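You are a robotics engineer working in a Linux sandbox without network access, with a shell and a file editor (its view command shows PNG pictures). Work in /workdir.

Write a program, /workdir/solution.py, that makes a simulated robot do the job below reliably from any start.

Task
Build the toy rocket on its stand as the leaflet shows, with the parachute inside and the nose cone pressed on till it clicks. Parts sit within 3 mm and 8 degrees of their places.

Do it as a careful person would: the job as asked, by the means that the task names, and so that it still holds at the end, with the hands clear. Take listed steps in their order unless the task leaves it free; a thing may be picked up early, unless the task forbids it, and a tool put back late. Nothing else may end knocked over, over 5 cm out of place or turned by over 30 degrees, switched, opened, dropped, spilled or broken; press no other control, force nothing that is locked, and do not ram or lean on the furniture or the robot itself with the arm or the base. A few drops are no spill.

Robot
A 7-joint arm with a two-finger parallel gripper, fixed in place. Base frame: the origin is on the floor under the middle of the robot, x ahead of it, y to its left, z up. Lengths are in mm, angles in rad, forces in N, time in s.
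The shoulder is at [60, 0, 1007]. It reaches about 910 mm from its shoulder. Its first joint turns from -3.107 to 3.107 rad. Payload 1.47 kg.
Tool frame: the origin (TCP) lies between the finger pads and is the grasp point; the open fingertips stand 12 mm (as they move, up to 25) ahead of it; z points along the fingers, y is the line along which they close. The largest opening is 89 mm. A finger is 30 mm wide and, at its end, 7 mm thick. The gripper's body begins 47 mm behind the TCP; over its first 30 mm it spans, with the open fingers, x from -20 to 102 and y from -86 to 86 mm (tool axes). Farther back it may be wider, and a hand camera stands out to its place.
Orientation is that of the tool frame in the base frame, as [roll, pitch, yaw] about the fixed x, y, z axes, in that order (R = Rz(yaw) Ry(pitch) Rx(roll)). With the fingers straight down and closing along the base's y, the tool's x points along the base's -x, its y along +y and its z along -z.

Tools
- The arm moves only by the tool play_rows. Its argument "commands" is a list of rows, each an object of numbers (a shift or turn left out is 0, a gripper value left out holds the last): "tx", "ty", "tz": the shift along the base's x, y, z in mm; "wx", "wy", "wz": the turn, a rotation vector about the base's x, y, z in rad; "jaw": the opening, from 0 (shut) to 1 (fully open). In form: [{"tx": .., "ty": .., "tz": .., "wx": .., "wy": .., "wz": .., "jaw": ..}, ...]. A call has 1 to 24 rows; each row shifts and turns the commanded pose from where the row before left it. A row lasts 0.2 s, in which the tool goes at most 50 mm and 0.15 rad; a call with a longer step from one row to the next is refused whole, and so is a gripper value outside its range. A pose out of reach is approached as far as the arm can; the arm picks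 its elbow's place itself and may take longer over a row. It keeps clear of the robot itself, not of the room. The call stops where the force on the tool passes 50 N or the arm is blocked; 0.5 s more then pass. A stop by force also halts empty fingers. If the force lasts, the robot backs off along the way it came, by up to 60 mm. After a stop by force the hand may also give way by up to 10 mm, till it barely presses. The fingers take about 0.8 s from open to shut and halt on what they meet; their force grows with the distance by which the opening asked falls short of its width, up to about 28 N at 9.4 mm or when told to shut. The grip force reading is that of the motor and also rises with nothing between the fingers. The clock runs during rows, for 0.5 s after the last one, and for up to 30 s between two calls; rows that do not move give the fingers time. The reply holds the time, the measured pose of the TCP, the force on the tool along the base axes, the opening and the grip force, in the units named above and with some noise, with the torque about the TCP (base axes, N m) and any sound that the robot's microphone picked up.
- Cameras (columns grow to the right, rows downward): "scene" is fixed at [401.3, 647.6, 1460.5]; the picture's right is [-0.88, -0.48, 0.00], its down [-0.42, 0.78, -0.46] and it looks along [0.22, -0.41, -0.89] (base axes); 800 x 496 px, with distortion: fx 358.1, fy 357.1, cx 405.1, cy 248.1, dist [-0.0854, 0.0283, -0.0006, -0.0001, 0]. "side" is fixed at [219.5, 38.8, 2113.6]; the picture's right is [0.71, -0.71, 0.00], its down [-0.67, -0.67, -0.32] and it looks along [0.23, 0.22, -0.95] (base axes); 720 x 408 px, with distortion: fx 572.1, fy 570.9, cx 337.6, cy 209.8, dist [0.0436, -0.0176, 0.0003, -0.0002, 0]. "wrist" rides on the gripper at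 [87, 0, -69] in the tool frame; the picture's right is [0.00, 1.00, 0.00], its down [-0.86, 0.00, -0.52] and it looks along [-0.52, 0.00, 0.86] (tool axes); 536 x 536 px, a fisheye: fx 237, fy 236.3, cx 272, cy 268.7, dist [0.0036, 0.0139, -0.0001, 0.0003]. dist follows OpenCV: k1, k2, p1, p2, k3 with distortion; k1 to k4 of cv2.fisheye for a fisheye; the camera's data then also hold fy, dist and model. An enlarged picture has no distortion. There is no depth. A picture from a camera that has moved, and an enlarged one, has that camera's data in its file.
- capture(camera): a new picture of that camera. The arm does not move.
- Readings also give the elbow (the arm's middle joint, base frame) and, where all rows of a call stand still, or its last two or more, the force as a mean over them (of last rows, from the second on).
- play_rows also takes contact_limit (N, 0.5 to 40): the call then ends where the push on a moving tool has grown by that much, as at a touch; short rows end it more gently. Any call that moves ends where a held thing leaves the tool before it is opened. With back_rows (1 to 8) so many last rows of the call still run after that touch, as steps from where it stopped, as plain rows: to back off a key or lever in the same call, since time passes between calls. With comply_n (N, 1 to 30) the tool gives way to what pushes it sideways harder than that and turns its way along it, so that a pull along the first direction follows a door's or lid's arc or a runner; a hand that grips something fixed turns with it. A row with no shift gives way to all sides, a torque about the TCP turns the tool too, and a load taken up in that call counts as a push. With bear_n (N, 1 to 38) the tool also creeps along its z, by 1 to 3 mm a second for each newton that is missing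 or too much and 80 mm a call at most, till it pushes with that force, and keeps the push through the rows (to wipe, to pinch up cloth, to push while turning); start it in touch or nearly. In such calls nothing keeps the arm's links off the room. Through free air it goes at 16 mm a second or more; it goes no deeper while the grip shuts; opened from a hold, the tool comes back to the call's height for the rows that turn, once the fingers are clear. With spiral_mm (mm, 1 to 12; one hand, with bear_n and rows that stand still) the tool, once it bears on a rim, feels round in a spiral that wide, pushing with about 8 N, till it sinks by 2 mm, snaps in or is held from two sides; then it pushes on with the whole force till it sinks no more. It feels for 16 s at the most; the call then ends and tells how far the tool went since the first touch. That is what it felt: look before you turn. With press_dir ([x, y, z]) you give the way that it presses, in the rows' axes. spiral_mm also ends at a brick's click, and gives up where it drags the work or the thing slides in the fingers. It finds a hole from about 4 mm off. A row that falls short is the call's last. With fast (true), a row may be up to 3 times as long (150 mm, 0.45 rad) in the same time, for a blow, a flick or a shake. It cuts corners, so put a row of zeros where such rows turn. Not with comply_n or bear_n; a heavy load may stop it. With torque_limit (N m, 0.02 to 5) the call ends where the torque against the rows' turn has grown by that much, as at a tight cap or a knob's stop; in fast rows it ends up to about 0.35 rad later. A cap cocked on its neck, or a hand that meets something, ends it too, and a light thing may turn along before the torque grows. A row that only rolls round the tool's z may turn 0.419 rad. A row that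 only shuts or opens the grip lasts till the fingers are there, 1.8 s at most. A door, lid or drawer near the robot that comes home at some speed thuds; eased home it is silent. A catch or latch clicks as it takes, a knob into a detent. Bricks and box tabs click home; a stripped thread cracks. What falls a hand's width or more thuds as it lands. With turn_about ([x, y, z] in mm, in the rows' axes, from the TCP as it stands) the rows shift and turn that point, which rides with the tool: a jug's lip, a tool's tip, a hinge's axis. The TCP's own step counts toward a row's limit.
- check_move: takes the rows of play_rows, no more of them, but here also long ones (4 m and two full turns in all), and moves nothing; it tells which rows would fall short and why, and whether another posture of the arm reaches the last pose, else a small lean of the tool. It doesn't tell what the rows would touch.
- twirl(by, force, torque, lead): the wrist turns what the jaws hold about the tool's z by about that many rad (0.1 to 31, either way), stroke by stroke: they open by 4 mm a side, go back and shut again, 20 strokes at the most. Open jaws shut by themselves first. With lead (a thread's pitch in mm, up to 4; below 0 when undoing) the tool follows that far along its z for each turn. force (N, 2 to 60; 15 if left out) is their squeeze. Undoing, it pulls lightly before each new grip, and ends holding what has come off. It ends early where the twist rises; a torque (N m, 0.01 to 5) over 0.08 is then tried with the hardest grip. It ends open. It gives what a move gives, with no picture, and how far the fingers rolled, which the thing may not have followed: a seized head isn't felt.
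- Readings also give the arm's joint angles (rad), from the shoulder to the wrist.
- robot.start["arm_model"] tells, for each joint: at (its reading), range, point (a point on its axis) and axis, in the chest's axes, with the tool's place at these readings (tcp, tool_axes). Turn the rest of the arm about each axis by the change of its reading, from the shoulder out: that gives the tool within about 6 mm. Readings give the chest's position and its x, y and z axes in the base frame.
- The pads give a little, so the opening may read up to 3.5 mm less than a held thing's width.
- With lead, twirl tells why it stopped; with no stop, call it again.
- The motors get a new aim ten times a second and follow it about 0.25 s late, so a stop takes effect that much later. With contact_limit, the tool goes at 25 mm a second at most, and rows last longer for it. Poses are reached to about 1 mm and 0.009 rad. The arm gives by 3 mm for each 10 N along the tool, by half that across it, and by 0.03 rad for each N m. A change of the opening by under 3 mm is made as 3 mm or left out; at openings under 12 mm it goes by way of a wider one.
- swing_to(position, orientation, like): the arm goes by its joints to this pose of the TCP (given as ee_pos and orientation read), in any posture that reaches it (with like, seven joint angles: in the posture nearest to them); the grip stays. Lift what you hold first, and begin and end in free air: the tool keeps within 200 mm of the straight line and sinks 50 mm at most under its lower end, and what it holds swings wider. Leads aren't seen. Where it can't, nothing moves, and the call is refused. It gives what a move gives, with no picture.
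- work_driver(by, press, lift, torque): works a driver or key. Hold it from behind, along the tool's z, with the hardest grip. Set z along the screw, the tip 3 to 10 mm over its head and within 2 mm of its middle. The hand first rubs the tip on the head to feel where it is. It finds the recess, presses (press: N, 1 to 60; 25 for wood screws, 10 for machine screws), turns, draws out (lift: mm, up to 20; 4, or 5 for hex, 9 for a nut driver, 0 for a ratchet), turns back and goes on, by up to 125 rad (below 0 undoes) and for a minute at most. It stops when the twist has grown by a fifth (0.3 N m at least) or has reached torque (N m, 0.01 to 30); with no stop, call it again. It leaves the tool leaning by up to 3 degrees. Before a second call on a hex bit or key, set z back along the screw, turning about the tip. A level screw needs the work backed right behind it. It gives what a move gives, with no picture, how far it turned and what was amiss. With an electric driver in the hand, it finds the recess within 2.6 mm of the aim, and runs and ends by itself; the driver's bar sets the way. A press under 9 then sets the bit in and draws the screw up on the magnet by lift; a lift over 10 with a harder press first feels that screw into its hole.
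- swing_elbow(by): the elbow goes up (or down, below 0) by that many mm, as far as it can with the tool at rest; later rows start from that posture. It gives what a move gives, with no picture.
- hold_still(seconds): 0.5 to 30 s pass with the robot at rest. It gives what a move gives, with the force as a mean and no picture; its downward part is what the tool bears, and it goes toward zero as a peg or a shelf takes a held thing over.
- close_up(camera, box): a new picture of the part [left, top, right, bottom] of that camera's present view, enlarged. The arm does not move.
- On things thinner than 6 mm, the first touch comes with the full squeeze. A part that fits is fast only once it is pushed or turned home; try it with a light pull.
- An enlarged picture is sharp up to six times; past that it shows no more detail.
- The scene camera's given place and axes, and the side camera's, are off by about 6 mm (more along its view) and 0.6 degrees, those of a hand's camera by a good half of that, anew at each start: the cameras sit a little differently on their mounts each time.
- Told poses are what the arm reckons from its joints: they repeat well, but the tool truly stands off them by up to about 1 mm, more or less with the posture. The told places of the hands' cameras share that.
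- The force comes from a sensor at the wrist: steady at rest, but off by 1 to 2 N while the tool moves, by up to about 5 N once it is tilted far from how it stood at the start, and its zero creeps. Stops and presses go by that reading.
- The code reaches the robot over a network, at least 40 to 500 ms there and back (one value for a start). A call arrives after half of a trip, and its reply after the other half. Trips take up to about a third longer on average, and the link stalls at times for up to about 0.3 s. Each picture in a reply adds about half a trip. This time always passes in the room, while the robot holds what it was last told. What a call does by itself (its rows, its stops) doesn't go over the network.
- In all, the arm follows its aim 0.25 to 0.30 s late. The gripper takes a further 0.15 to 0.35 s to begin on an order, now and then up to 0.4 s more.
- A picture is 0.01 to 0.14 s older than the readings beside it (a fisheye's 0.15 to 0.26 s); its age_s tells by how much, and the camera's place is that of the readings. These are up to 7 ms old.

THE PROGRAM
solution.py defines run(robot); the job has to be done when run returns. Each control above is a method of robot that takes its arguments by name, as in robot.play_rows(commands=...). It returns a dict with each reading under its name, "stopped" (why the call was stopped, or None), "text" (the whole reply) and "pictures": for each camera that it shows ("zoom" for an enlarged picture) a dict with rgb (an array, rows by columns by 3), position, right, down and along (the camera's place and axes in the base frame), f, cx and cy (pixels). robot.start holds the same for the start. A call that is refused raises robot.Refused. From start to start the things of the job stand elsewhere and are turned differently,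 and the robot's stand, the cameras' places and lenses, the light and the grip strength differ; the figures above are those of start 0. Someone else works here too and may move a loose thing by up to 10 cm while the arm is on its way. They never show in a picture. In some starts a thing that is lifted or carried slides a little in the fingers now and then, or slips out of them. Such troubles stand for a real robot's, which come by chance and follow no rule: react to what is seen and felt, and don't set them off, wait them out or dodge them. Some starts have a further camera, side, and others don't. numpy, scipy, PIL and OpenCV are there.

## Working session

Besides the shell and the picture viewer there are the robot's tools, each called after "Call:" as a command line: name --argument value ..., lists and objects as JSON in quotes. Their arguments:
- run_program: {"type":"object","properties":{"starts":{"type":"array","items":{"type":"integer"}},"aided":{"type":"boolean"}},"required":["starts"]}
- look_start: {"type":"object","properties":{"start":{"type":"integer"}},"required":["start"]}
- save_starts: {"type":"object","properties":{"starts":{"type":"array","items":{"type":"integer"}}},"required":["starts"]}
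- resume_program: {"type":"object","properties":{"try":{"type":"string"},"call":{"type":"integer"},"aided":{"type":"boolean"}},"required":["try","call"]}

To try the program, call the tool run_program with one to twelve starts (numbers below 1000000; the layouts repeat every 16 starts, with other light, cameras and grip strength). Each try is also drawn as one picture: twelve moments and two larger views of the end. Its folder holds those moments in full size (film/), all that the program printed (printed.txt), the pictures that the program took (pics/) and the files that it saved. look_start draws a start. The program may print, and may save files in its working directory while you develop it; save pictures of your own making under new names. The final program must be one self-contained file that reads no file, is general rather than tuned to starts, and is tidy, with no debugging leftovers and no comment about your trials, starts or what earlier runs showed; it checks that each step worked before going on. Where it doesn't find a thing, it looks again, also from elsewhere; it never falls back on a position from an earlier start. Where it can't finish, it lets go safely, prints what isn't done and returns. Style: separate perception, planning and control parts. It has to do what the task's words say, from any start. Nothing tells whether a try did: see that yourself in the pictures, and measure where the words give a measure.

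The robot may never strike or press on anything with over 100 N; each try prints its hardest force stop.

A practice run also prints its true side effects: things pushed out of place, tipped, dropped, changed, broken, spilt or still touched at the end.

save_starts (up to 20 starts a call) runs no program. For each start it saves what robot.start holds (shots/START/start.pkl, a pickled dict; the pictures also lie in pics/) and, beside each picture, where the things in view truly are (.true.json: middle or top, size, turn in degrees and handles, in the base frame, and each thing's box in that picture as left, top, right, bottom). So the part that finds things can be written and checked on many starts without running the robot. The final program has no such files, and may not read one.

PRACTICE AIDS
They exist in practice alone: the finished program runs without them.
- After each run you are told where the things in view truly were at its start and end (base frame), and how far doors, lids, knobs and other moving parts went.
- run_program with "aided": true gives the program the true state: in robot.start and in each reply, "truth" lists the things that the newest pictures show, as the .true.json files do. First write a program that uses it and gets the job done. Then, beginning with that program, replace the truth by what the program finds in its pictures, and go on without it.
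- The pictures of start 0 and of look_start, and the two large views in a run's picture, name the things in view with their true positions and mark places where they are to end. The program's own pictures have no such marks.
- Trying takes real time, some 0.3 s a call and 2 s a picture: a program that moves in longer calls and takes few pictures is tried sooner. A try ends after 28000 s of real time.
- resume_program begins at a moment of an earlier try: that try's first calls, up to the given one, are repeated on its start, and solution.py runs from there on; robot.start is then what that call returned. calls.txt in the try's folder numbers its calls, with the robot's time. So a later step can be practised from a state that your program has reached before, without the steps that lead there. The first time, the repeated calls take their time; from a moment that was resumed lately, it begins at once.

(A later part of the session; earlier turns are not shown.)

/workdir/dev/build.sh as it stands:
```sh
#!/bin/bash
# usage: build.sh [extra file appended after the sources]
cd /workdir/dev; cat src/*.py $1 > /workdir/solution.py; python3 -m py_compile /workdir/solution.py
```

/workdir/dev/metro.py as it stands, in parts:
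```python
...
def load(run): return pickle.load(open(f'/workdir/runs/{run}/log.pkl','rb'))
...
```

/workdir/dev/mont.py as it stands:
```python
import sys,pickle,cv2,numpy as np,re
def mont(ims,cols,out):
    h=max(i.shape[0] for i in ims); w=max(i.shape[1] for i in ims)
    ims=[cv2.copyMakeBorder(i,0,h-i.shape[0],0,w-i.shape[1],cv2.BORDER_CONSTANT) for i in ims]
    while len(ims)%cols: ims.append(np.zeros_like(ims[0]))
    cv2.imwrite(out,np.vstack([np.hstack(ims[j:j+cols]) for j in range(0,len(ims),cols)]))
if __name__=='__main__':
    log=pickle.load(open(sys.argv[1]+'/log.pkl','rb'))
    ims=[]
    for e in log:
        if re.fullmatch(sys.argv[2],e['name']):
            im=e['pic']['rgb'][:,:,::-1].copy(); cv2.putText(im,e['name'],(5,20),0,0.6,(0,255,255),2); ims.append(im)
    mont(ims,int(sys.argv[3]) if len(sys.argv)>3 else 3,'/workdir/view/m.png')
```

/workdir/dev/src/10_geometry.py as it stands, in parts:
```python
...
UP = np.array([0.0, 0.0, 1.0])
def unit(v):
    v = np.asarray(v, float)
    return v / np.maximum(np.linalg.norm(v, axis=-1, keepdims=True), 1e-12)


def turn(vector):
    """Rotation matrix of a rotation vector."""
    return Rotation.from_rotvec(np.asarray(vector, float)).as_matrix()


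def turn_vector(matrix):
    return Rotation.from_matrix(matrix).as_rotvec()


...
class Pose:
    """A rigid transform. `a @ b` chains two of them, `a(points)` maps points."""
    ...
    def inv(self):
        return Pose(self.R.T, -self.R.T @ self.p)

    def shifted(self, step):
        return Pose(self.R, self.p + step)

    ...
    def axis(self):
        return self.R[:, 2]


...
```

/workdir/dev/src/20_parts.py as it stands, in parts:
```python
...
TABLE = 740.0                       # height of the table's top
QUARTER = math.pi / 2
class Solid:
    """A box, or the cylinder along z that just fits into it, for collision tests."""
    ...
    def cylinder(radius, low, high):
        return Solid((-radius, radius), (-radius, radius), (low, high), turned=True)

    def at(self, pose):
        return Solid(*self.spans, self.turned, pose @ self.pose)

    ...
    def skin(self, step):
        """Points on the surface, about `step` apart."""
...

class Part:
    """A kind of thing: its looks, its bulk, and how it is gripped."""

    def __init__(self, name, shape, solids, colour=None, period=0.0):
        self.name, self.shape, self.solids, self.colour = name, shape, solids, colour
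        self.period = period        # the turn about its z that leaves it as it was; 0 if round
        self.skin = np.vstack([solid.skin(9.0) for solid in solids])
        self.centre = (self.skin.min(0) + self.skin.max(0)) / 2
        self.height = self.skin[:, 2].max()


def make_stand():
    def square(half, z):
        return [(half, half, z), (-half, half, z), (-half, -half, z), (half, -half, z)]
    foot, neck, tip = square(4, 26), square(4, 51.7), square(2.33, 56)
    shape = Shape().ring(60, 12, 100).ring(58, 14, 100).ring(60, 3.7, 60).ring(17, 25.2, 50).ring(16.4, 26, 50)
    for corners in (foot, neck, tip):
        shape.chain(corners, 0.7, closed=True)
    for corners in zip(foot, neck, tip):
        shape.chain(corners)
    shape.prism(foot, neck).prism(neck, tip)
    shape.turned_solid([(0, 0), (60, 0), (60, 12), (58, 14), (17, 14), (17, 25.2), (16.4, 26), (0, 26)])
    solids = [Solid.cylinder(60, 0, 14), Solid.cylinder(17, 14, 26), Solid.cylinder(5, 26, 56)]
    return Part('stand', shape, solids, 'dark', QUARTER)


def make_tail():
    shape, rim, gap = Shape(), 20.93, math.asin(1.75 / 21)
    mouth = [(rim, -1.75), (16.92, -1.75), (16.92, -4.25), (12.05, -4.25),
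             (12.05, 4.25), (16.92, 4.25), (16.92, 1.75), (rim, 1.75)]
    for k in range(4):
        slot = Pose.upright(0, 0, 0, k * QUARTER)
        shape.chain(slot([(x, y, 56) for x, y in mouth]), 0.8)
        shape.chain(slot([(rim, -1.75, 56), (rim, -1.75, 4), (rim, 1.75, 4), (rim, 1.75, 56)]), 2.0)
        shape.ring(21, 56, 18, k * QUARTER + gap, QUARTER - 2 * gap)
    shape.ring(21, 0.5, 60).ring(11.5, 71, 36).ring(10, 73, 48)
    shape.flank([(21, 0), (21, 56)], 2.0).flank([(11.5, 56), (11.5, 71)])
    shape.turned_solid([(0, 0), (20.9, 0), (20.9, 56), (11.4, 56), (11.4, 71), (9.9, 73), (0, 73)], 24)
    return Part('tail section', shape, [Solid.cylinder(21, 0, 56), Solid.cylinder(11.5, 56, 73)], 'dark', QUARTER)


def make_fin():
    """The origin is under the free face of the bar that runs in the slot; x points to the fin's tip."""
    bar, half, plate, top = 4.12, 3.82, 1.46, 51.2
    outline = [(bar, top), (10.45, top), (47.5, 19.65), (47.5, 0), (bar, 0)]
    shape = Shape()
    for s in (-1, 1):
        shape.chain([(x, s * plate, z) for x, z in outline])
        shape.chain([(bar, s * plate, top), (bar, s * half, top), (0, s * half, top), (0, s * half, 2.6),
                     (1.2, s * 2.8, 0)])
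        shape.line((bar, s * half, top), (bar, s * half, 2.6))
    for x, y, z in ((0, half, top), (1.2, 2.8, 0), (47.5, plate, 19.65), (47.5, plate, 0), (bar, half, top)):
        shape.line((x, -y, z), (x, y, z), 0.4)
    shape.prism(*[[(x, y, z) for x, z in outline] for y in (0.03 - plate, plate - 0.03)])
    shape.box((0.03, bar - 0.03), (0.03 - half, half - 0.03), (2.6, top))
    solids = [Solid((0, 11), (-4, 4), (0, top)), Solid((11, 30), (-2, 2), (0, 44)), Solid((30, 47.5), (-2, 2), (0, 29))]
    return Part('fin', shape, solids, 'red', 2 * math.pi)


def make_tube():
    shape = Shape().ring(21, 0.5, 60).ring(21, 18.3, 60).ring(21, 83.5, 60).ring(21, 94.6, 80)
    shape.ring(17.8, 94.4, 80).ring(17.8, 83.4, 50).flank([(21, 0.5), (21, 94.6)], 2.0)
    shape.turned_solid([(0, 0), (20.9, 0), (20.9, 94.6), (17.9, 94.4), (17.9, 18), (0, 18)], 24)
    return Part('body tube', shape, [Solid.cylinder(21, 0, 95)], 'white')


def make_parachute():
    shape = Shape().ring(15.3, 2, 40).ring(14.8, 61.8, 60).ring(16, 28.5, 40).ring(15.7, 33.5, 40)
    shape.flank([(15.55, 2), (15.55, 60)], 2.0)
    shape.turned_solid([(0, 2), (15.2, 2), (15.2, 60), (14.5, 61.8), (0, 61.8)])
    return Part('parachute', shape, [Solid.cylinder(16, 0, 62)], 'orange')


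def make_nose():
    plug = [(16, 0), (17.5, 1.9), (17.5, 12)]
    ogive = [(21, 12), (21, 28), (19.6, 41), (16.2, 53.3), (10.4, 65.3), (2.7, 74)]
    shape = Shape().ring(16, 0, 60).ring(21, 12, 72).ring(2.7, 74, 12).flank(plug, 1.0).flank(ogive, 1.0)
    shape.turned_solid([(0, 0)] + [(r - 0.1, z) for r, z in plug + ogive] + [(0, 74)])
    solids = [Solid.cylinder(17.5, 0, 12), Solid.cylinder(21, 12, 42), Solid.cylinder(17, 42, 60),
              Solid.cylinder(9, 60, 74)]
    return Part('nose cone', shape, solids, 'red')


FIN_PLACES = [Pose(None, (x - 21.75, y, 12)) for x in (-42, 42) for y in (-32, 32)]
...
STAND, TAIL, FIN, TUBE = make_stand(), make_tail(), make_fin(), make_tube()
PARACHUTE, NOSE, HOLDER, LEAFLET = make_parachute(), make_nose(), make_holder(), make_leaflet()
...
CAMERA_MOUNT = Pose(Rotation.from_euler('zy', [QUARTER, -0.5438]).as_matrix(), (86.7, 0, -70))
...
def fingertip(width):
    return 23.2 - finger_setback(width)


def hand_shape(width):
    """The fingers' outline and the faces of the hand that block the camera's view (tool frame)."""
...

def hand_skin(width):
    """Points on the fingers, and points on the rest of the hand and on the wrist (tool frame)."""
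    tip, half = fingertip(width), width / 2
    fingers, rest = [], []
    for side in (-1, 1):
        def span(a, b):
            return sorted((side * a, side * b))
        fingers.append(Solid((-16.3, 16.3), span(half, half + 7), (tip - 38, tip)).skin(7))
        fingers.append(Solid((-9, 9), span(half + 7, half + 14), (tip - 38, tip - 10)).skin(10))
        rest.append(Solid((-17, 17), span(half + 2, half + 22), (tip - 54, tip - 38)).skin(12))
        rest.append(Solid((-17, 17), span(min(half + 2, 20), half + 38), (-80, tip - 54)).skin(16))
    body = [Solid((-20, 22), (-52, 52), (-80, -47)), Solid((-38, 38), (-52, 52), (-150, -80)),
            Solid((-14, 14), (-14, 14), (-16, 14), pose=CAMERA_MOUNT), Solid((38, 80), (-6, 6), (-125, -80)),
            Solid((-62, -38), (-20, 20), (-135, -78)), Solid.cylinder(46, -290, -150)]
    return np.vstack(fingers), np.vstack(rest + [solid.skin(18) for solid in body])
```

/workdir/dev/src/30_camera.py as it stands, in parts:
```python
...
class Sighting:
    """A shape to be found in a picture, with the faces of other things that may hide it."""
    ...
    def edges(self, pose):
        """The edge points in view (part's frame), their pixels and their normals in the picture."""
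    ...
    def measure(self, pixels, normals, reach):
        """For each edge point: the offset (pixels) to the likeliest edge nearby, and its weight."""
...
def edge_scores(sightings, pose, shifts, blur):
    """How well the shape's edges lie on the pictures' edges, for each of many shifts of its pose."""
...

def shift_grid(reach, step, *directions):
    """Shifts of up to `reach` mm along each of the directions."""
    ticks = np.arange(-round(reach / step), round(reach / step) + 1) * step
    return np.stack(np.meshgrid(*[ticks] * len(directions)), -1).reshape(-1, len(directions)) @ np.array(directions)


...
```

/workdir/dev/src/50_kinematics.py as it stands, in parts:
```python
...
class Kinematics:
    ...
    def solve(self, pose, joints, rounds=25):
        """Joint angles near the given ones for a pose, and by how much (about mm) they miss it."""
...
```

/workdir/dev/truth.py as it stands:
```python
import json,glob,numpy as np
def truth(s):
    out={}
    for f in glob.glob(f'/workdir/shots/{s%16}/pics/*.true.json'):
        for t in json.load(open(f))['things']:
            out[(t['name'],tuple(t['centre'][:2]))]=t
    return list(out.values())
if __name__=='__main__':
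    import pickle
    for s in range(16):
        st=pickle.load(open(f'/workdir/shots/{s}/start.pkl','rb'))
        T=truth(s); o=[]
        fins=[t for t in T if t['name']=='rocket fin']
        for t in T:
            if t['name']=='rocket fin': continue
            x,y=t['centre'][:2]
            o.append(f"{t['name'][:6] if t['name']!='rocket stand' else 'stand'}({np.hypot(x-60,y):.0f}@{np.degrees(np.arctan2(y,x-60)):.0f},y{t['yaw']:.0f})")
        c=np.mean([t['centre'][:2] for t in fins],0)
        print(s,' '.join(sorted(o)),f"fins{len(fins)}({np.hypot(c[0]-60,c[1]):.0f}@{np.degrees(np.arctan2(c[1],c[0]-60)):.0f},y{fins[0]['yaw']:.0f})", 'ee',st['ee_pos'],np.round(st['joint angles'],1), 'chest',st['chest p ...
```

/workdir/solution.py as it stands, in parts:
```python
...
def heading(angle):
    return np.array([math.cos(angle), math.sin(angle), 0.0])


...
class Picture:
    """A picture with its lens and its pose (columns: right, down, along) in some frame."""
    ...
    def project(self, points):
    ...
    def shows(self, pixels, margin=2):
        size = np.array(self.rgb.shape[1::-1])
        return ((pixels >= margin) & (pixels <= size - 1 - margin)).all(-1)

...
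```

```bash
cd /workdir; cat > dev/data.py <<'E'
import sys,pickle; sys.path[:0]=['/workdir','/workdir/dev']
from solution import *
from truth import truth
def run_of(s): return f'/workdir/runs/009_start{s}' if s==17 or s>=24 else f'/workdir/runs/008_start{s}'
def log_of(s): return pickle.load(open(run_of(s)+'/log.pkl','rb'))
def wides(s): return [Picture(e['pic']) for e in log_of(s) if e['name'].startswith('wide')]
E
python3 - <<'E'
import sys; sys.path.insert(0,'dev')
from data import *
import collections
S=collections.defaultdict(list)
for s in range(16,32):
    P=wides(s); T=truth(s)
    W=[np.median(p.rgb[455:500,200:340].reshape(-1,3),0) for p in P]
    print(s,np.array(W).astype(int).tolist())
    for p,w in zip(P,W):
        def get(pt):
            u=p.project(np.array(pt,float))
            if not p.shows(u,20) or u[1]>305 or np.hypot(*(u-268))>250: return
            u=u.round().astype(int); return cv2.GaussianBlur(p.rgb,(0,0),1)[u[1],u[0]]/w
        for t in T:
            c=np.array(t['centre'],float); n=t['name']
            pts={'rocket stand':[c+[40,0,-14],c+[-40,0,-14]],'tail section':[c],'body tube':[c+[0,0,-15]],'rolled parachute':[c+[0,0,-15]],'nose cone':[c],'fin holder':[c],'rocket fin':[c+[0,0,-3]]}.get(n,[])
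            for q in pts:
                v=get(q)
                if v is not None: S[n].append(v)
            if n=='rocket stand':
                for a in range(8):
                    v=get(np.r_[c[:2],740]+heading(a*.785)*75)
                    if v is not None: S['table'].append(v)
for n,v in S.items():
    v=np.array(v); L=np.log(v+.02)
    f=np.c_[v.max(1),L[:,0]-L[:,1],L[:,1]-L[:,2]]
    print(n,len(v)); print(np.percentile(f,[3,15,50,85,97],axis=0).T.round(2))
E
```

```text
16 [[213, 208, 210], [215, 209, 211], [212, 206, 208], [215, 208, 210]]
17 [[203, 211, 217], [203, 213, 219], [195, 204, 210], [206, 216, 223]]
18 [[235, 244, 253], [196, 204, 212], [211, 219, 228], [220, 226, 235]]
19 [[185, 203, 205], [171, 187, 189], [179, 195, 196], [167, 182, 183]]
20 [[178, 188, 206], [176, 187, 205], [216, 228, 249], [229, 241, 255]]
21 [[194, 195, 194], [187, 188, 187], [186, 187, 186], [197, 197, 195]]
22 [[236, 245, 252], [212, 221, 230], [211, 219, 226], [218, 225, 232]]
23 [[216, 219, 223], [197, 200, 205], [197, 199, 203], [208, 209, 213]]
24 [[236, 239, 244], [255, 255, 255], [230, 236, 242], [243, 248, 253]]
25 [[232, 232, 230], [229, 229, 227], [224, 223, 221], [228, 227, 224]]
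26 [[219, 233, 247], [232, 247, 255], [214, 227, 240], [198, 210, 221]]
27 [[240, 237, 232], [210, 207, 203], [241, 237, 232], [224, 219, 214]]
28 [[191, 193, 192], [197, 200, 200], [236, 237, 236], [230, 231, 228]]
29 [[247, 245, 250], [255, 255, 255], [255, 255, 255], [255, 255, 255]]
30 [[221, 227, 237], [200, 205, 215], [214, 219, 229], [216, 220, 230]]
31 [[206, 198, 191], [218, 210, 202], [202, 196, 190], [219, 212, 204]]
rocket stand 61
[[ 0.25  0.28  0.32  0.37  0.41]
 [-0.07 -0.05 -0.03 -0.01  0.01]
 [-0.09 -0.08 -0.05 -0.02 -0.01]]
table 252
[[ 0.51  0.59  0.67  0.74  0.84]
 [-0.32 -0.29 -0.26 -0.24 -0.16]
 [-0.22 -0.21 -0.19 -0.18 -0.14]]
rocket fin 167
[[0.46 0.53 0.63 0.7  0.79]
 [0.5  0.68 1.04 1.47 1.7 ]
 [0.21 0.43 0.7  1.   1.24]]
body tube 29
[[ 0.09  0.43  0.78  0.86  0.92]
 [-0.89 -0.29 -0.01  0.    0.07]
 [-0.71 -0.61 -0.01  0.01  0.02]]
rolled parachute 29
[[0.55 0.64 0.74 0.87 1.  ]
 [0.24 0.26 0.44 0.62 0.69]
 [0.14 0.2  0.29 0.86 1.3 ]]
tail section 19
[[ 0.17  0.22  0.25  0.5   0.52]
 [-0.23 -0.19 -0.1  -0.04 -0.04]
 [-0.26 -0.22 -0.14 -0.07 -0.05]]
fin holder 14
[[0.61 0.74 0.76 0.8  0.83]
 [0.25 0.26 0.27 0.3  1.29]
 [0.37 0.38 0.41 0.43 0.49]]
nose cone 28
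[[0.73 0.79 0.85 0.91 0.99]
 [1.11 1.13 1.24 1.47 1.58]
 [0.   0.03 0.11 0.18 0.24]]
```

```bash
cd /workdir; cat > dev/t_col.py <<'E'
from data import *
from mont import mont
def classes(rgb,w):
    f=cv2.GaussianBlur(rgb.astype(np.float32),(0,0),0.8)/w
    L=np.log(f+.02); a=L[...,0]-L[...,1]; b=L[...,1]-L[...,2]; v=f.max(2)
    return dict(table=(a<-.15)&(a>-.55)&(b<-.1)&(b>-.4)&(v>.4),
      dark=(v<.42)&(np.abs(a+.07)<.25)&(np.abs(b+.08)<.22),
      white=(v>.6)&(np.abs(a)<.1)&(np.abs(b)<.12),
      red=(a>.65)&(b<.6*a),
      orange=(a>.4)&(b>=.6*a)&(a+b>1.1),
      wood=(a>.12)&(b>.2)&(a+b<=1.1)&(v>.35))
COL=dict(table=(160,90,40),dark=(200,0,200),white=(255,255,255),red=(0,0,255),orange=(0,160,255),wood=(0,255,0))
ims=[]
for s in (16,21,26,29):
    for p in wides(s)[1:3]:
        w=np.median(p.rgb[455:500,200:340].reshape(-1,3),0)
        im=np.zeros_like(p.rgb)
        for k,m in classes(p.rgb,w).items(): im[m]=COL[k]
        ims+=[p.rgb[:440,:,::-1].copy(),im[:440]]
mont(ims,4,'/workdir/view/m.png')
E
cd dev; python3 t_col.py
```

```text
(no output)
```

View /workdir/view/m.png

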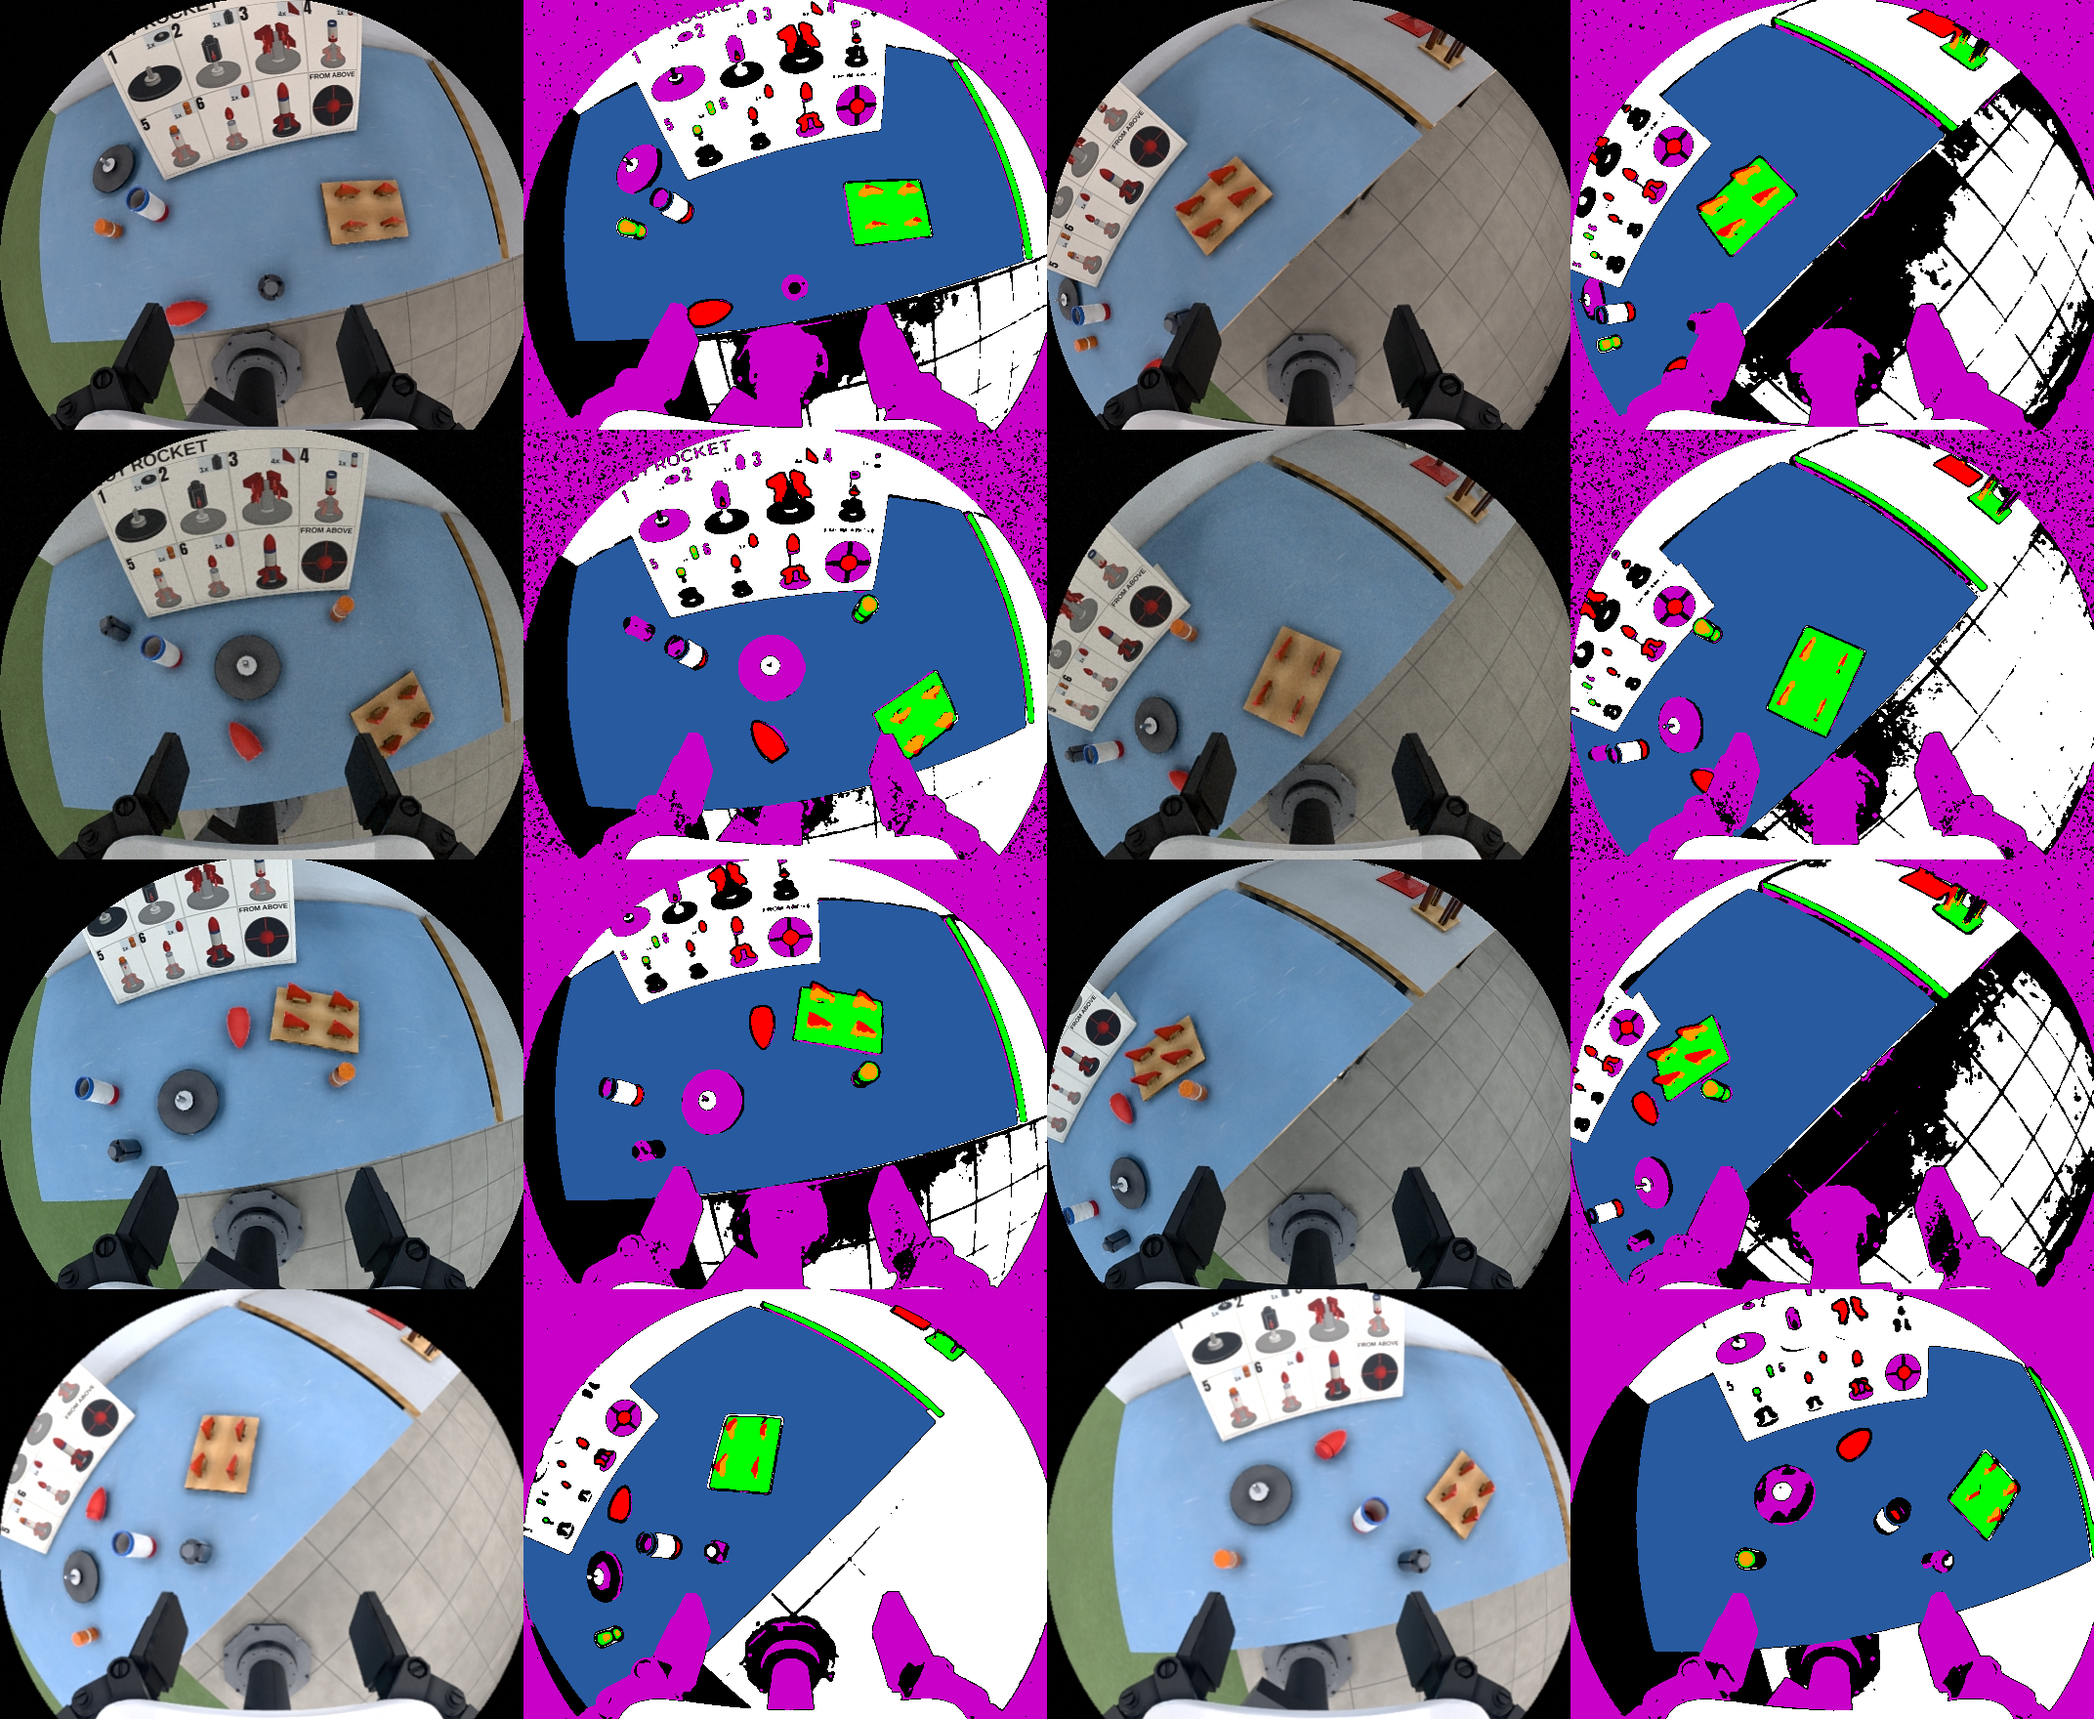

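```bash
cd /workdir; python3 - <<'E'
import re
p='dev/src/20_parts.py'; s=open(p).read()
a=s.index('class Part:'); b=s.index('def make_stand')
s=s[:a]+'''class Part:
    """A kind of thing: its looks, its bulk, and the ways in which it can rest on the table."""

    def __init__(self, name, shape, solids, colour, period=0.0, lying=()):
        self.name, self.shape, self.solids, self.colour = name, shape, solids, colour
        self.period = period        # the turn about its z that leaves it as it was; 0 if round
        self.skin = np.vstack([solid.skin(9.0) for solid in solids])
        self.centre = (self.skin.min(0) + self.skin.max(0)) / 2
        self.height = self.skin[:, 2].max()
        self.rests = [Pose(None, -self.centre * [1, 1, 0])]
        self.rests += [Pose(turn(tilt), UP * height - turn(tilt) @ self.centre) for tilt, height in lying]

    def distance(self, points):
        return np.min([solid.distance(points) for solid in self.solids], axis=0)


'''+s[b:]
s=s.replace('''    return Part('tail section', shape, [Solid.cylinder(21, 0, 56), Solid.cylinder(11.5, 56, 73)], 'dark', QUARTER)''','''    solids = [Solid.cylinder(21, 0, 56), Solid.cylinder(11.5, 56, 73)]
    return Part('tail section', shape, solids, 'dark', QUARTER, [((0, QUARTER, 0), 21)])''')
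s=s.replace('''solids, 'red', 2 * math.pi)''','''solids, 'red', 2 * math.pi, [((side * QUARTER, 0, 0), 2.8) for side in (-1, 1)])''')
s=s.replace('''[Solid.cylinder(21, 0, 95)], 'white')''','''[Solid.cylinder(21, 0, 95)], 'white', 0, [((0, QUARTER, 0), 21)])''')
s=s.replace('''[Solid.cylinder(16, 0, 62)], 'orange')''','''[Solid.cylinder(16, 0, 62)], 'orange', 0, [((0, QUARTER, 0), 16)])''')
s=s.replace('''return Part('nose cone', shape, solids, 'red')''','''return Part('nose cone', shape, solids, 'red', 0, [((0, 1.72, 0), 19.3)])''')
a=s.index('def hand_skin')
s=s[:a]+'''def hand_solids(width):
    """The fingers, and the rest of the hand with the wrist (tool frame)."""
    tip, half = fingertip(width), width / 2
    fingers, rest = [], []
    for side in (-1, 1):
        def span(a, b):
            return sorted((side * a, side * b))
        fingers.append(Solid((-16.3, 16.3), span(half, half + 7), (tip - 38, tip)))
        fingers.append(Solid((-9, 9), span(half + 7, half + 14), (tip - 38, tip - 10)))
        rest.append(Solid((-17, 17), span(half + 2, half + 22), (tip - 54, tip - 38)))
        rest.append(Solid((-17, 17), span(min(half + 2, 20), half + 38), (-80, tip - 54)))
    rest += [Solid((-20, 22), (-52, 52), (-80, -47)), Solid((-38, 38), (-52, 52), (-150, -80)),
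             Solid((-14, 14), (-14, 14), (-16, 14), pose=CAMERA_MOUNT), Solid((38, 80), (-6, 6), (-125, -80)),
             Solid((-62, -38), (-20, 20), (-135, -78)), Solid.cylinder(46, -290, -150)]
    return fingers, rest


class Thing:
    """A part at a pose. `slack` is by how much that pose may be off."""

    def __init__(self, part, pose=None, slack=8.0):
        self.part, self.pose, self.slack = part, pose, slack

    @property
    def centre(self):
        return self.pose(self.part.centre)

    @property
    def upright(self):
        return self.pose.axis[2] > 0.9

    @property
    def solids(self):
        return [solid.at(self.pose) for solid in self.part.solids]

    @property
    def faces(self):
        return self.pose(self.part.shape.faces)

'''
open(p,'w').write(s)

p='dev/src/30_camera.py'; s=open(p).read()
a=s.index('def shift_grid')
s=s[:a]+'''def best_matches(sightings, poses, reach, directions):
    """The poses, each shifted by up to `reach` mm along the directions to fit best; the best first."""
    picture = sightings[0].picture
    step = max(6 * np.linalg.norm(poses[0].p - picture.pose.p) / picture.focal[0], reach / 14)
    ticks = np.arange(-round(reach / step), round(reach / step) + 1) * step
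    shifts = np.stack(np.meshgrid(*[ticks] * len(directions)), -1).reshape(-1, len(directions)) @ np.array(directions)
    scores = np.array([edge_scores(sightings, pose, shifts, 3) for pose in poses])
    return [poses[k].shifted(shifts[np.argmax(scores[k])]) for k in np.argsort(-scores.max(1))]


def fit_pose(sightings, pose, pivot, spread, reaches=(9, 6, 4, 3, 2.5, 2, 2)):
    """Moves `pose` till the shape's edges lie on the pictures' edges.

    `spread` says how far it is likely to move: along the axes of the frame `pivot` (mm), and about
    them (rad). Returns the pose and the share of the edge points that lie on an edge.
    """
    stiffness = np.diag(1 / np.asarray(spread, float) ** 2)
    moved, local, share = np.zeros(6), pivot.inv() @ pose, 0.0
    for reach in reaches:
        rows, offsets, weights = [], [], []
        for sighting in sightings:
            points, pixels, normals = sighting.edges(pose)
            if len(points) < 3:
                continue
            offset, weight = sighting.measure(pixels, normals, reach)
            placed = pose(points)
            slope = np.stack([((sighting.picture.project(placed + 0.05 * e) - pixels) * normals).sum(1) / 0.05
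                              for e in np.eye(3)], 1)
            rows.append(np.c_[slope @ pivot.R, np.cross(placed - pivot(moved[:3]), slope) @ pivot.R])
            offsets.append(offset)
            weights.append(weight)
        if sum(map(len, rows)) < 15:
            return pose, 0.0
        rows, offsets, weights = np.vstack(rows), np.concatenate(offsets), np.concatenate(weights)
        step = np.zeros(6)
        for scale in (reach, reach / 2, reach / 3, reach / 3):
            w = 0.2 * weights / (1 + ((offsets - rows @ step) / scale) ** 2) ** 2
            step = np.linalg.solve(rows.T @ (rows * w[:, None]) + stiffness,
                                   rows.T @ (w * offsets) - stiffness @ moved)
        moved = np.r_[moved[:3] + step[:3], turn_vector(turn(step[3:]) @ turn(moved[3:]))]
        pose = pivot @ Pose(turn(moved[3:]), moved[:3]) @ local
        share = float(np.mean((np.abs(offsets - rows @ step) < 1.3) & (weights > 0.1)))
    return pose, share


def fit_mount(pictures, width):
    """The hand camera's true pose in the tool frame, from enlarged pictures of the two fingers."""
    sightings = [Sighting(hand_shape(width), Picture(picture.data, CAMERA_MOUNT)) for picture in pictures]
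    guesses = [Pose(None, CAMERA_MOUNT.axis * depth) for depth in (-6, -3, 0, 3, 6)]
    guesses = best_matches(sightings, guesses, 8, CAMERA_MOUNT.R.T[:2])[:3]
    fits = [fit_pose(sightings, guess, CAMERA_MOUNT, [4, 4, 4, 0.007, 0.007, 0.007], (16, 12, 9, 6, 4, 3, 2.5, 2, 2))
            for guess in guesses]
    hand, share = max(fits, key=lambda fit: fit[1])
    return hand.inv() @ CAMERA_MOUNT, share

'''
open(p,'w').write(s)
E
cat > dev/src/40_survey.py <<'E'

# ======================================================================================
# Perception: finding things on the table
# ======================================================================================

def ramp(values, zero, one):
    return np.clip((values - zero) / (one - zero), 0, 1)


def colour_maps(rgb):
    """How much each pixel looks like each of the kit's colours, with the blue table as the yardstick."""
    smooth = cv2.GaussianBlur(rgb.astype(np.float32), (0, 0), 0.8) + 4
    red, green, blue = np.log(smooth).transpose(2, 0, 1)
    warm, yellow, light = red - green, green - blue, smooth.max(2)
    table = (warm + yellow < -0.27) & (light > 60)
    if table.mean() > 0.03:
        warm, yellow = warm - np.median(warm[table]) - 0.26, yellow - np.median(yellow[table]) - 0.19
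        light = light / np.median(light[table])
    else:
        light = light / 160
    tint = warm + yellow
    grey = ramp(np.abs(warm) + np.abs(yellow), 0.32, 0.2)
    return {'table': ramp(tint, -0.22, -0.34) * ramp(tint, -1.0, -0.8) * ramp(light, 0.5, 0.68),
            'dark': np.maximum(ramp(light, 0.68, 0.5) * ramp(tint, 0.3, 0.15), grey * ramp(light, 1.0, 0.8)),
            'white': grey * ramp(light, 0.8, 1.0),
            'red': ramp(warm - 0.6 * np.maximum(yellow, 0), 0.3, 0.6),
            'orange': ramp(tint, 0.5, 1.1) * ramp(yellow - 0.4 * warm, -0.05, 0.15),
            'wood': ramp(yellow, 0.12, 0.25) * ramp(tint, 1.4, 1.0)}


class Overview:
    """A whole picture of the hand camera, sorted by colour."""

    def __init__(self, picture, hand):
        self.picture = picture
        self.colours = colour_maps(picture.rgb)
        rows, columns = np.indices(picture.rgb.shape[:2])
        x, y = (columns - picture.centre[0]) / picture.focal[0], (rows - picture.centre[1]) / picture.focal[1]
        self.open = ((np.hypot(x, y) < 1.08) & (y < 0.58)).astype(np.float32)
        self.open = self.uncovered(hand)

    def uncovered(self, solids):
        """1 where the view is neither cut off nor taken up by one of the solids."""
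        mask = self.open.copy()
        for solid in solids:
            pixels = self.picture.project(solid.skin(20))
            pixels = pixels[pixels[:, 0] > -1e3].round().astype(np.int32)
            if len(pixels) > 2:
                hull = cv2.convexHull(pixels)
                cv2.fillConvexPoly(mask, hull, 0)
                cv2.polylines(mask, [hull], True, 0, 5)
        return mask

    def likeness(self, part):
        return (0.65 * self.colours[part.colour] + 0.35 * (1 - self.colours['table'])).astype(np.float32)


def blend_views(views, images, masks, points):
    """The mean of the images at a grid of points, over the views that show them, and the count of those."""
    total, count = 0, 0
    for view, image, mask in zip(views, images, masks):
        pixels = view.picture.project(points).astype(np.float32)
        total = total + cv2.remap((image * mask).astype(np.float32), pixels, None, cv2.INTER_LINEAR)
        count = count + cv2.remap(mask, pixels, None, cv2.INTER_LINEAR)
    return (total + 0.03) / (count + 0.1), count


def plane_grid(low, high, step):
    x, y = np.meshgrid(np.arange(low[0], high[0] + 1, step), np.arange(low[1], high[1] + 1, step))
    return np.stack([x, y, np.full(x.shape, TABLE)], -1)


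class TableTop:
    """The outline of the blue table."""

    def __init__(self, views):
        grid = plane_grid((-700, -1300), (1400, 1300), 10)
        blue, _ = blend_views(views, [v.colours['table'] for v in views], [v.open for v in views], grid)
        blue = cv2.morphologyEx((blue > 0.6).astype(np.uint8), cv2.MORPH_OPEN, np.ones((3, 3)))
        count, labels, stats, _ = cv2.connectedComponentsWithStats(blue)
        self.corners = None
        if count > 1 and stats[1:, cv2.CC_STAT_AREA].max() > 300:
            points = grid[labels == 1 + np.argmax(stats[1:, cv2.CC_STAT_AREA])]
            self.corners = cv2.convexHull(points[:, :2].astype(np.float32))[:, 0].astype(float)

    def depth(self, points):
        """How far inside the outline the points are."""
        sides = unit(np.roll(self.corners, -1, 0) - self.corners)
        inward = np.c_[-sides[:, 1], sides[:, 0]]
        return (np.asarray(points)[..., :2] @ inward.T - (self.corners * inward).sum(1)).min(-1)


def find_places(part, views, table, others, rests=None, step=5.0):
    """Likely poses of a part on the table, with their scores (up to 1), the best first.

    The views are laid on level cuts through the part. A good place has the part's colour inside each
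    cut and not around it. What the other things take up in the views doesn't count.
    """
    grid = plane_grid(np.maximum(table.corners.min(0), -950), np.minimum(table.corners.max(0), 1050), step)
    solids = [solid for other in others for solid in other.solids]
    images, masks = [v.likeness(part) for v in views], [v.uncovered(solids) for v in views]
    allowed = table.depth(grid) > 0.6 * np.ptp(part.skin[:, :2], axis=0).min() - 25
    half = step * math.ceil((np.linalg.norm(part.skin - part.centre, axis=1).max() + 20) / step)
    patch = plane_grid((-half, -half), (half, half), step)
    found = []
    for rest in rests or part.rests:
        standing = rest.axis[2] > 0.9
        levels = [rest(part.centre)[2]] if not standing else [6] if part in (STAND, HOLDER, LEAFLET) else \
            part.height * np.array([0.1, 0.4, 0.7])
        cuts = [blend_views(views, images, masks, grid + UP * level)[0] for level in levels]
        span = 2 * math.pi if not standing else part.period if part.period > QUARTER else 0.1
        yaws = np.arange(0, span, 0.13 if half > 100 else 0.26)
        poses = [Pose.upright(0, 0, TABLE, yaw) @ rest for yaw in yaws]
        scores = np.zeros((len(poses), *allowed.shape), np.float32)
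        for score, pose in zip(scores, poses):
            for cut, level in zip(cuts, levels):
                distance = part.distance(pose.inv()(patch + UP * level))
                inside, around = distance < 0, (distance > 3) & (distance < 17)
                score += cv2.filter2D(cut, -1, inside / inside.sum() - around / around.sum()) * allowed / len(levels)
        for _ in range(3):
            k, row, column = np.unravel_index(np.argmax(scores), scores.shape)
            found.append((float(scores[k, row, column]), poses[k].shifted(grid[row, column] * [1, 1, 0])))
            scores[:, np.linalg.norm(grid - grid[row, column], axis=-1) < 45] = 0
    return sorted(found, key=lambda entry: -entry[0])

E
bash dev/build.sh x_none.py
cat > dev/t_cal.py <<'E'
from data import *
import time
for s in range(16,32):
    L=[e for e in log_of(s) if e['name'].startswith('finger')]
    for k in range(0,len(L),2):
        t=time.time()
        m,share=fit_mount([Picture(e['pic']) for e in L[k:k+2]],L[k]['width'])
        d=CAMERA_MOUNT.inv()@m
        print(s,d.p.round(2),(1000*turn_vector(d.R)).round(1),round(share,2),round(time.time()-t,2))
E
cd dev; python3 t_cal.py
```

```text
16 [5.71 0.15 2.47] [-0.7  2.  -3.3] 1.0 0.2
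16 [5.72 0.1  2.49] [-1.2  1.7 -3.3] 1.0 0.18
17 [ 3.92 -1.28 -6.83] [-0.6 -0.1  2.3] 1.0 0.17
18 [ 4.25 -3.87  2.44] [3.3 0.9 2.2] 1.0 0.18
18 [ 4.3  -3.86  2.45] [3.3 0.7 2.4] 1.0 0.17
19 [-2.43 -4.36 -4.44] [ 2.4 -4.2 -6.4] 1.0 0.18
19 [-2.43 -4.37 -4.42] [ 2.2 -4.3 -6.5] 1.0 0.18
20 [ 0.61  0.85 -3.28] [3.7 1.6 1.9] 0.99 0.18
20 [ 0.8   0.87 -3.25] [3.6 0.2 2.4] 1.0 0.18
21 [-1.04 -0.49 -3.53] [-1.4 -0.1 -4.1] 1.0 0.18
21 [-1.01 -0.5  -3.52] [-1.5 -0.3 -4. ] 1.0 0.18
22 [-4.13  3.56  5.74] [-2.1 -5.6 -1.1] 1.0 0.18
22 [-4.13  3.55  5.78] [-2.2 -5.9 -1.3] 1.0 0.18
23 [ 1.61 -1.36 -0.46] [0.7 1.3 0.6] 1.0 0.18
23 [ 1.63 -1.36 -0.45] [0.6 1.  0.6] 1.0 0.18
24 [-1.12 -0.49  4.84] [-0.1  0.4 -2.1] 1.0 0.18
25 [-5.13  0.21 -4.06] [-1.4 -0.8 -1.6] 0.99 0.18
26 [ 2.17 -1.    6.14] [-2.8 -0.9 -2.7] 1.0 0.18
27 [-4.68  0.46  3.69] [3.1 0.1 1.7] 1.0 0.18
28 [-2.43  0.28 -1.26] [-4.8  0.   0.1] 1.0 0.18
29 [-0.95  0.81  0.99] [ 1.1 -4.8  0.6] 1.0 0.18
30 [-1.84  1.72 -4.44] [-0.3 -3.9 -4.7] 1.0 0.18
31 [-1.17  1.75  2.69] [ 3.6 -0.7 -0. ] 1.0 0.18
```

```bash
cd /workdir; sed -i 's/for depth in (-6, -3, 0, 3, 6)\]/for depth in range(-9, 10, 3)]/; s/best_matches(sightings, guesses, 8, CAMERA/best_matches(sightings, guesses, 11, CAMERA/' dev/src/30_camera.py; bash dev/build.sh x_none.py
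cat > dev/t_find.py <<'E'
from data import *
import time
NAMES={STAND:'rocket stand',TAIL:'tail section',TUBE:'body tube',PARACHUTE:'rolled parachute',NOSE:'nose cone',HOLDER:'fin holder',LEAFLET:'leaflet'}
def views_of(s):
    L=log_of(s); F=[e for e in L if e['name'].startswith('finger')][:2]
    m,_=fit_mount([Picture(e['pic']) for e in F],F[0]['width'])
    V=[]
    for e in L:
        if e['name'].startswith('wide'):
            tool=Picture(e['pic']).pose@CAMERA_MOUNT.inv()
            f,r=hand_solids(88.8)
            V.append(Overview(Picture(e['pic'],tool@m),[x.at(tool) for x in f+r[:5]]))
    return V
if __name__=='__main__':
  for s in range(16,32):
    t=time.time(); V=views_of(s); T=truth(s); table=TableTop(V); things=[]; o=[]
    for part in (LEAFLET,HOLDER,STAND,TUBE,NOSE,PARACHUTE,TAIL):
        f=find_places(part,V,table,things,step=10 if part is LEAFLET else 5)
        th=Thing(part,f[0][1]); things.append(th)
        if part is HOLDER: things+=[Thing(FIN,th.pose@p) for p in FIN_PLACES]
        tr=[x for x in T if x['name']==NAMES[part]]
        if part is HOLDER: tr=[dict(centre=np.mean([x['centre'] for x in T if x['name']=='rocket fin'],0))]
        err=np.linalg.norm(th.centre[:2]-tr[0]['centre'][:2]) if tr else -1
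        other=[sc for sc,p in f if np.linalg.norm(p(part.centre)[:2]-th.centre[:2])>40][0]
        alt=[sc for sc,p in f if (p.axis[2]>.9)!=th.upright]
        o.append(f"{part.name[:4]} {'U' if th.upright else 'L'} {err:2.0f} {f[0][0]:.2f}/{other:.2f}"+(f"/{alt[0]:.2f}" if alt else ''))
    print(s,' | '.join(o),round(time.time()-t,1))
E
cd dev; python3 t_find.py
```

```text
16 leaf U -1 0.45/0.43 | fin  U  2 0.72/0.43 | stan U  4 0.74/0.26 | body L 23 0.50/0.30/0.42 | nose L  1 0.88/0.31/0.62 | para U 10 0.46/0.26/0.45 | tail U  4 0.72/0.45/0.67 1.4
17 leaf U -1 0.43/0.43 | fin  U  6 0.75/0.46 | stan U  1 0.84/0.27 | body L 25 0.48/0.48/0.40 | nose L  6 0.74/0.27/0.46 | para U  3 0.62/0.25/0.54 | tail L  4 0.69/0.42/0.67 1.4
18 leaf U -1 0.43/0.40 | fin  U  2 0.73/0.45 | stan U  3 0.86/0.22 | body L 552 0.53/0.49/0.39 | nose L  1 0.82/0.29/0.60 | para U  4 0.51/0.22/0.49 | tail U  4 0.59/0.43/0.59 1.4
19 leaf U -1 0.44/0.44 | fin  U  2 0.76/0.46 | stan U  3 0.84/0.24 | body L 31 0.46/0.34/0.43 | nose L  4 0.81/0.25/0.48 | para U  2 0.49/0.24/0.43 | tail U  1 0.74/0.44/0.67 1.4
20 leaf U 70 0.51/0.49 | fin  U  3 0.72/0.46 | stan U  2 0.84/0.23 | body L 741 0.53/0.43/0.40 | nose L  5 0.77/0.27/0.50 | para U  3 0.53/0.22/0.42 | tail U  2 0.63/0.54/0.63 1.0
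21 leaf U -1 0.43/0.42 | fin  U  4 0.76/0.45 | stan U  1 0.81/0.38 | body L 22 0.39/0.26/0.39 | nose L  3 0.83/0.24/0.56 | para L 456 0.19/0.18/0.15 | tail L 602 0.45/0.40/0.25 1.4
22 leaf U -1 0.44/0.42 | fin  U  1 0.72/0.43 | stan U  0 0.87/0.23 | body U  6 0.28/0.26/0.26 | nose L  7 0.78/0.36/0.48 | para U  9 0.44/0.25/0.38 | tail U  6 0.70/0.38/0.64 1.3
23 leaf U -1 0.46/0.45 | fin  U  1 0.75/0.44 | stan U  2 0.86/0.23 | body U  4 0.40/0.26/0.39 | nose L 24 0.44/0.28/0.41 | para U  4 0.69/0.22/0.48 | tail U  1 0.61/0.40/0.50 1.3
24 leaf U -1 0.43/0.41 | fin  U  4 0.72/0.43 | stan U  4 0.77/0.24 | body U 11 0.31/0.24/0.24 | nose L  4 0.86/0.25/0.58 | para L  8 0.50/0.23/0.48 | tail U  4 0.66/0.39/0.61 1.3
25 leaf U -1 0.48/0.45 | fin  U  2 0.71/0.43 | stan U  3 0.87/0.24 | body L 641 0.47/0.45/0.41 | nose L  4 0.78/0.28/0.50 | para U  8 0.42/0.26/0.41 | tail L  4 0.73/0.38/0.70 1.3
26 leaf U -1 0.46/0.45 | fin  U  1 0.63/0.37 | stan U  1 0.86/0.26 | body L  7 0.49/0.23/0.41 | nose L  8 0.75/0.25/0.43 | para U  1 0.46/0.24/0.38 | tail U  4 0.69/0.51/0.69 1.3
27 leaf U -1 0.49/0.48 | fin  U  3 0.77/0.46 | stan U  2 0.84/0.25 | body U  2 0.40/0.28/0.38 | nose L  6 0.86/0.26/0.52 | para U  5 0.43/0.26/0.41 | tail U  2 0.69/0.40/0.69 1.4
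28 leaf U -1 0.49/0.45 | fin  U  6 0.82/0.48 | stan U  4 0.86/0.21 | body L 1054 0.48/0.38/0.34 | nose L  1 0.85/0.38/0.57 | para U  4 0.42/0.27/0.37 | tail U  1 0.76/0.56/0.63 1.1
29 leaf U -1 0.46/0.43 | fin  U  1 0.75/0.44 | stan U  3 0.87/0.23 | body L 24 0.40/0.38/0.39 | nose L 16 0.56/0.24/0.41 | para L  7 0.45/0.23/0.43 | tail U  2 0.65/0.52/0.62 1.3
30 leaf U -1 0.44/0.41 | fin  U  4 0.70/0.41 | stan U  3 0.86/0.26 | body L 686 0.48/0.46/0.35 | nose L  2 0.83/0.33/0.49 | para L  6 0.23/0.21/0.23 | tail U  2 0.63/0.44/0.60 1.3
31 leaf U -1 0.51/0.46 | fin  U  2 0.73/0.44 | stan U  2 0.84/0.23 | body L 25 0.48/0.30/0.40 | nose L  3 0.78/0.25/0.43 | para U  4 0.50/0.24/0.42 | tail U  2 0.73/0.46/0.63 1.3
```

```bash
cd /workdir; cat > dev/t_leaf.py <<'E'
from t_find import *
from mont import mont
print([t for t in truth(4) if t['name']=='leaflet'])
ims=[]
for s,(x,y,yaw) in {20:(814,-119,-90),25:(808,452,-51),27:(722,465,-43),28:(780,-208,-81)}.items():
    tr=[t for t in truth(s) if t['name']=='leaflet']
    if tr: x,y=tr[0]['centre'][:2]
    pose=Pose.upright(x,y,740,np.radians(yaw+90))@Pose(None,(-96,0,0))
    V=views_of(s)
    S=[Sighting(LEAFLET.shape,v.picture) for v in V]
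    for v in V[1:3] if s!=25 else V[:2]:
        im=v.picture.rgb[:,:,::-1].copy()
        for u in v.picture.project(pose(LEAFLET.shape.points)): cv2.circle(im,tuple(u.round().astype(int).tolist()),1,(0,255,0),-1)
        for u in v.picture.project(pose(np.array([[193,210,0],[193,-210,0]]))): cv2.circle(im,tuple(u.round().astype(int).tolist()),2,(0,0,255),-1)
        ims.append(im[:400])
mont(ims,4,'/workdir/view/m.png')
E
cd dev; python3 t_leaf.py
```

```text
[{'name': 'leaflet', 'centre': [814.0, -119.0, 873.0], 'size': [420.0, 193.0, 265.0], 'yaw': -90.0, 'tilt': 0, 'foot_top_z': [740.0, 1005.0], 'box': [333, 164, 484, 322]}]
```

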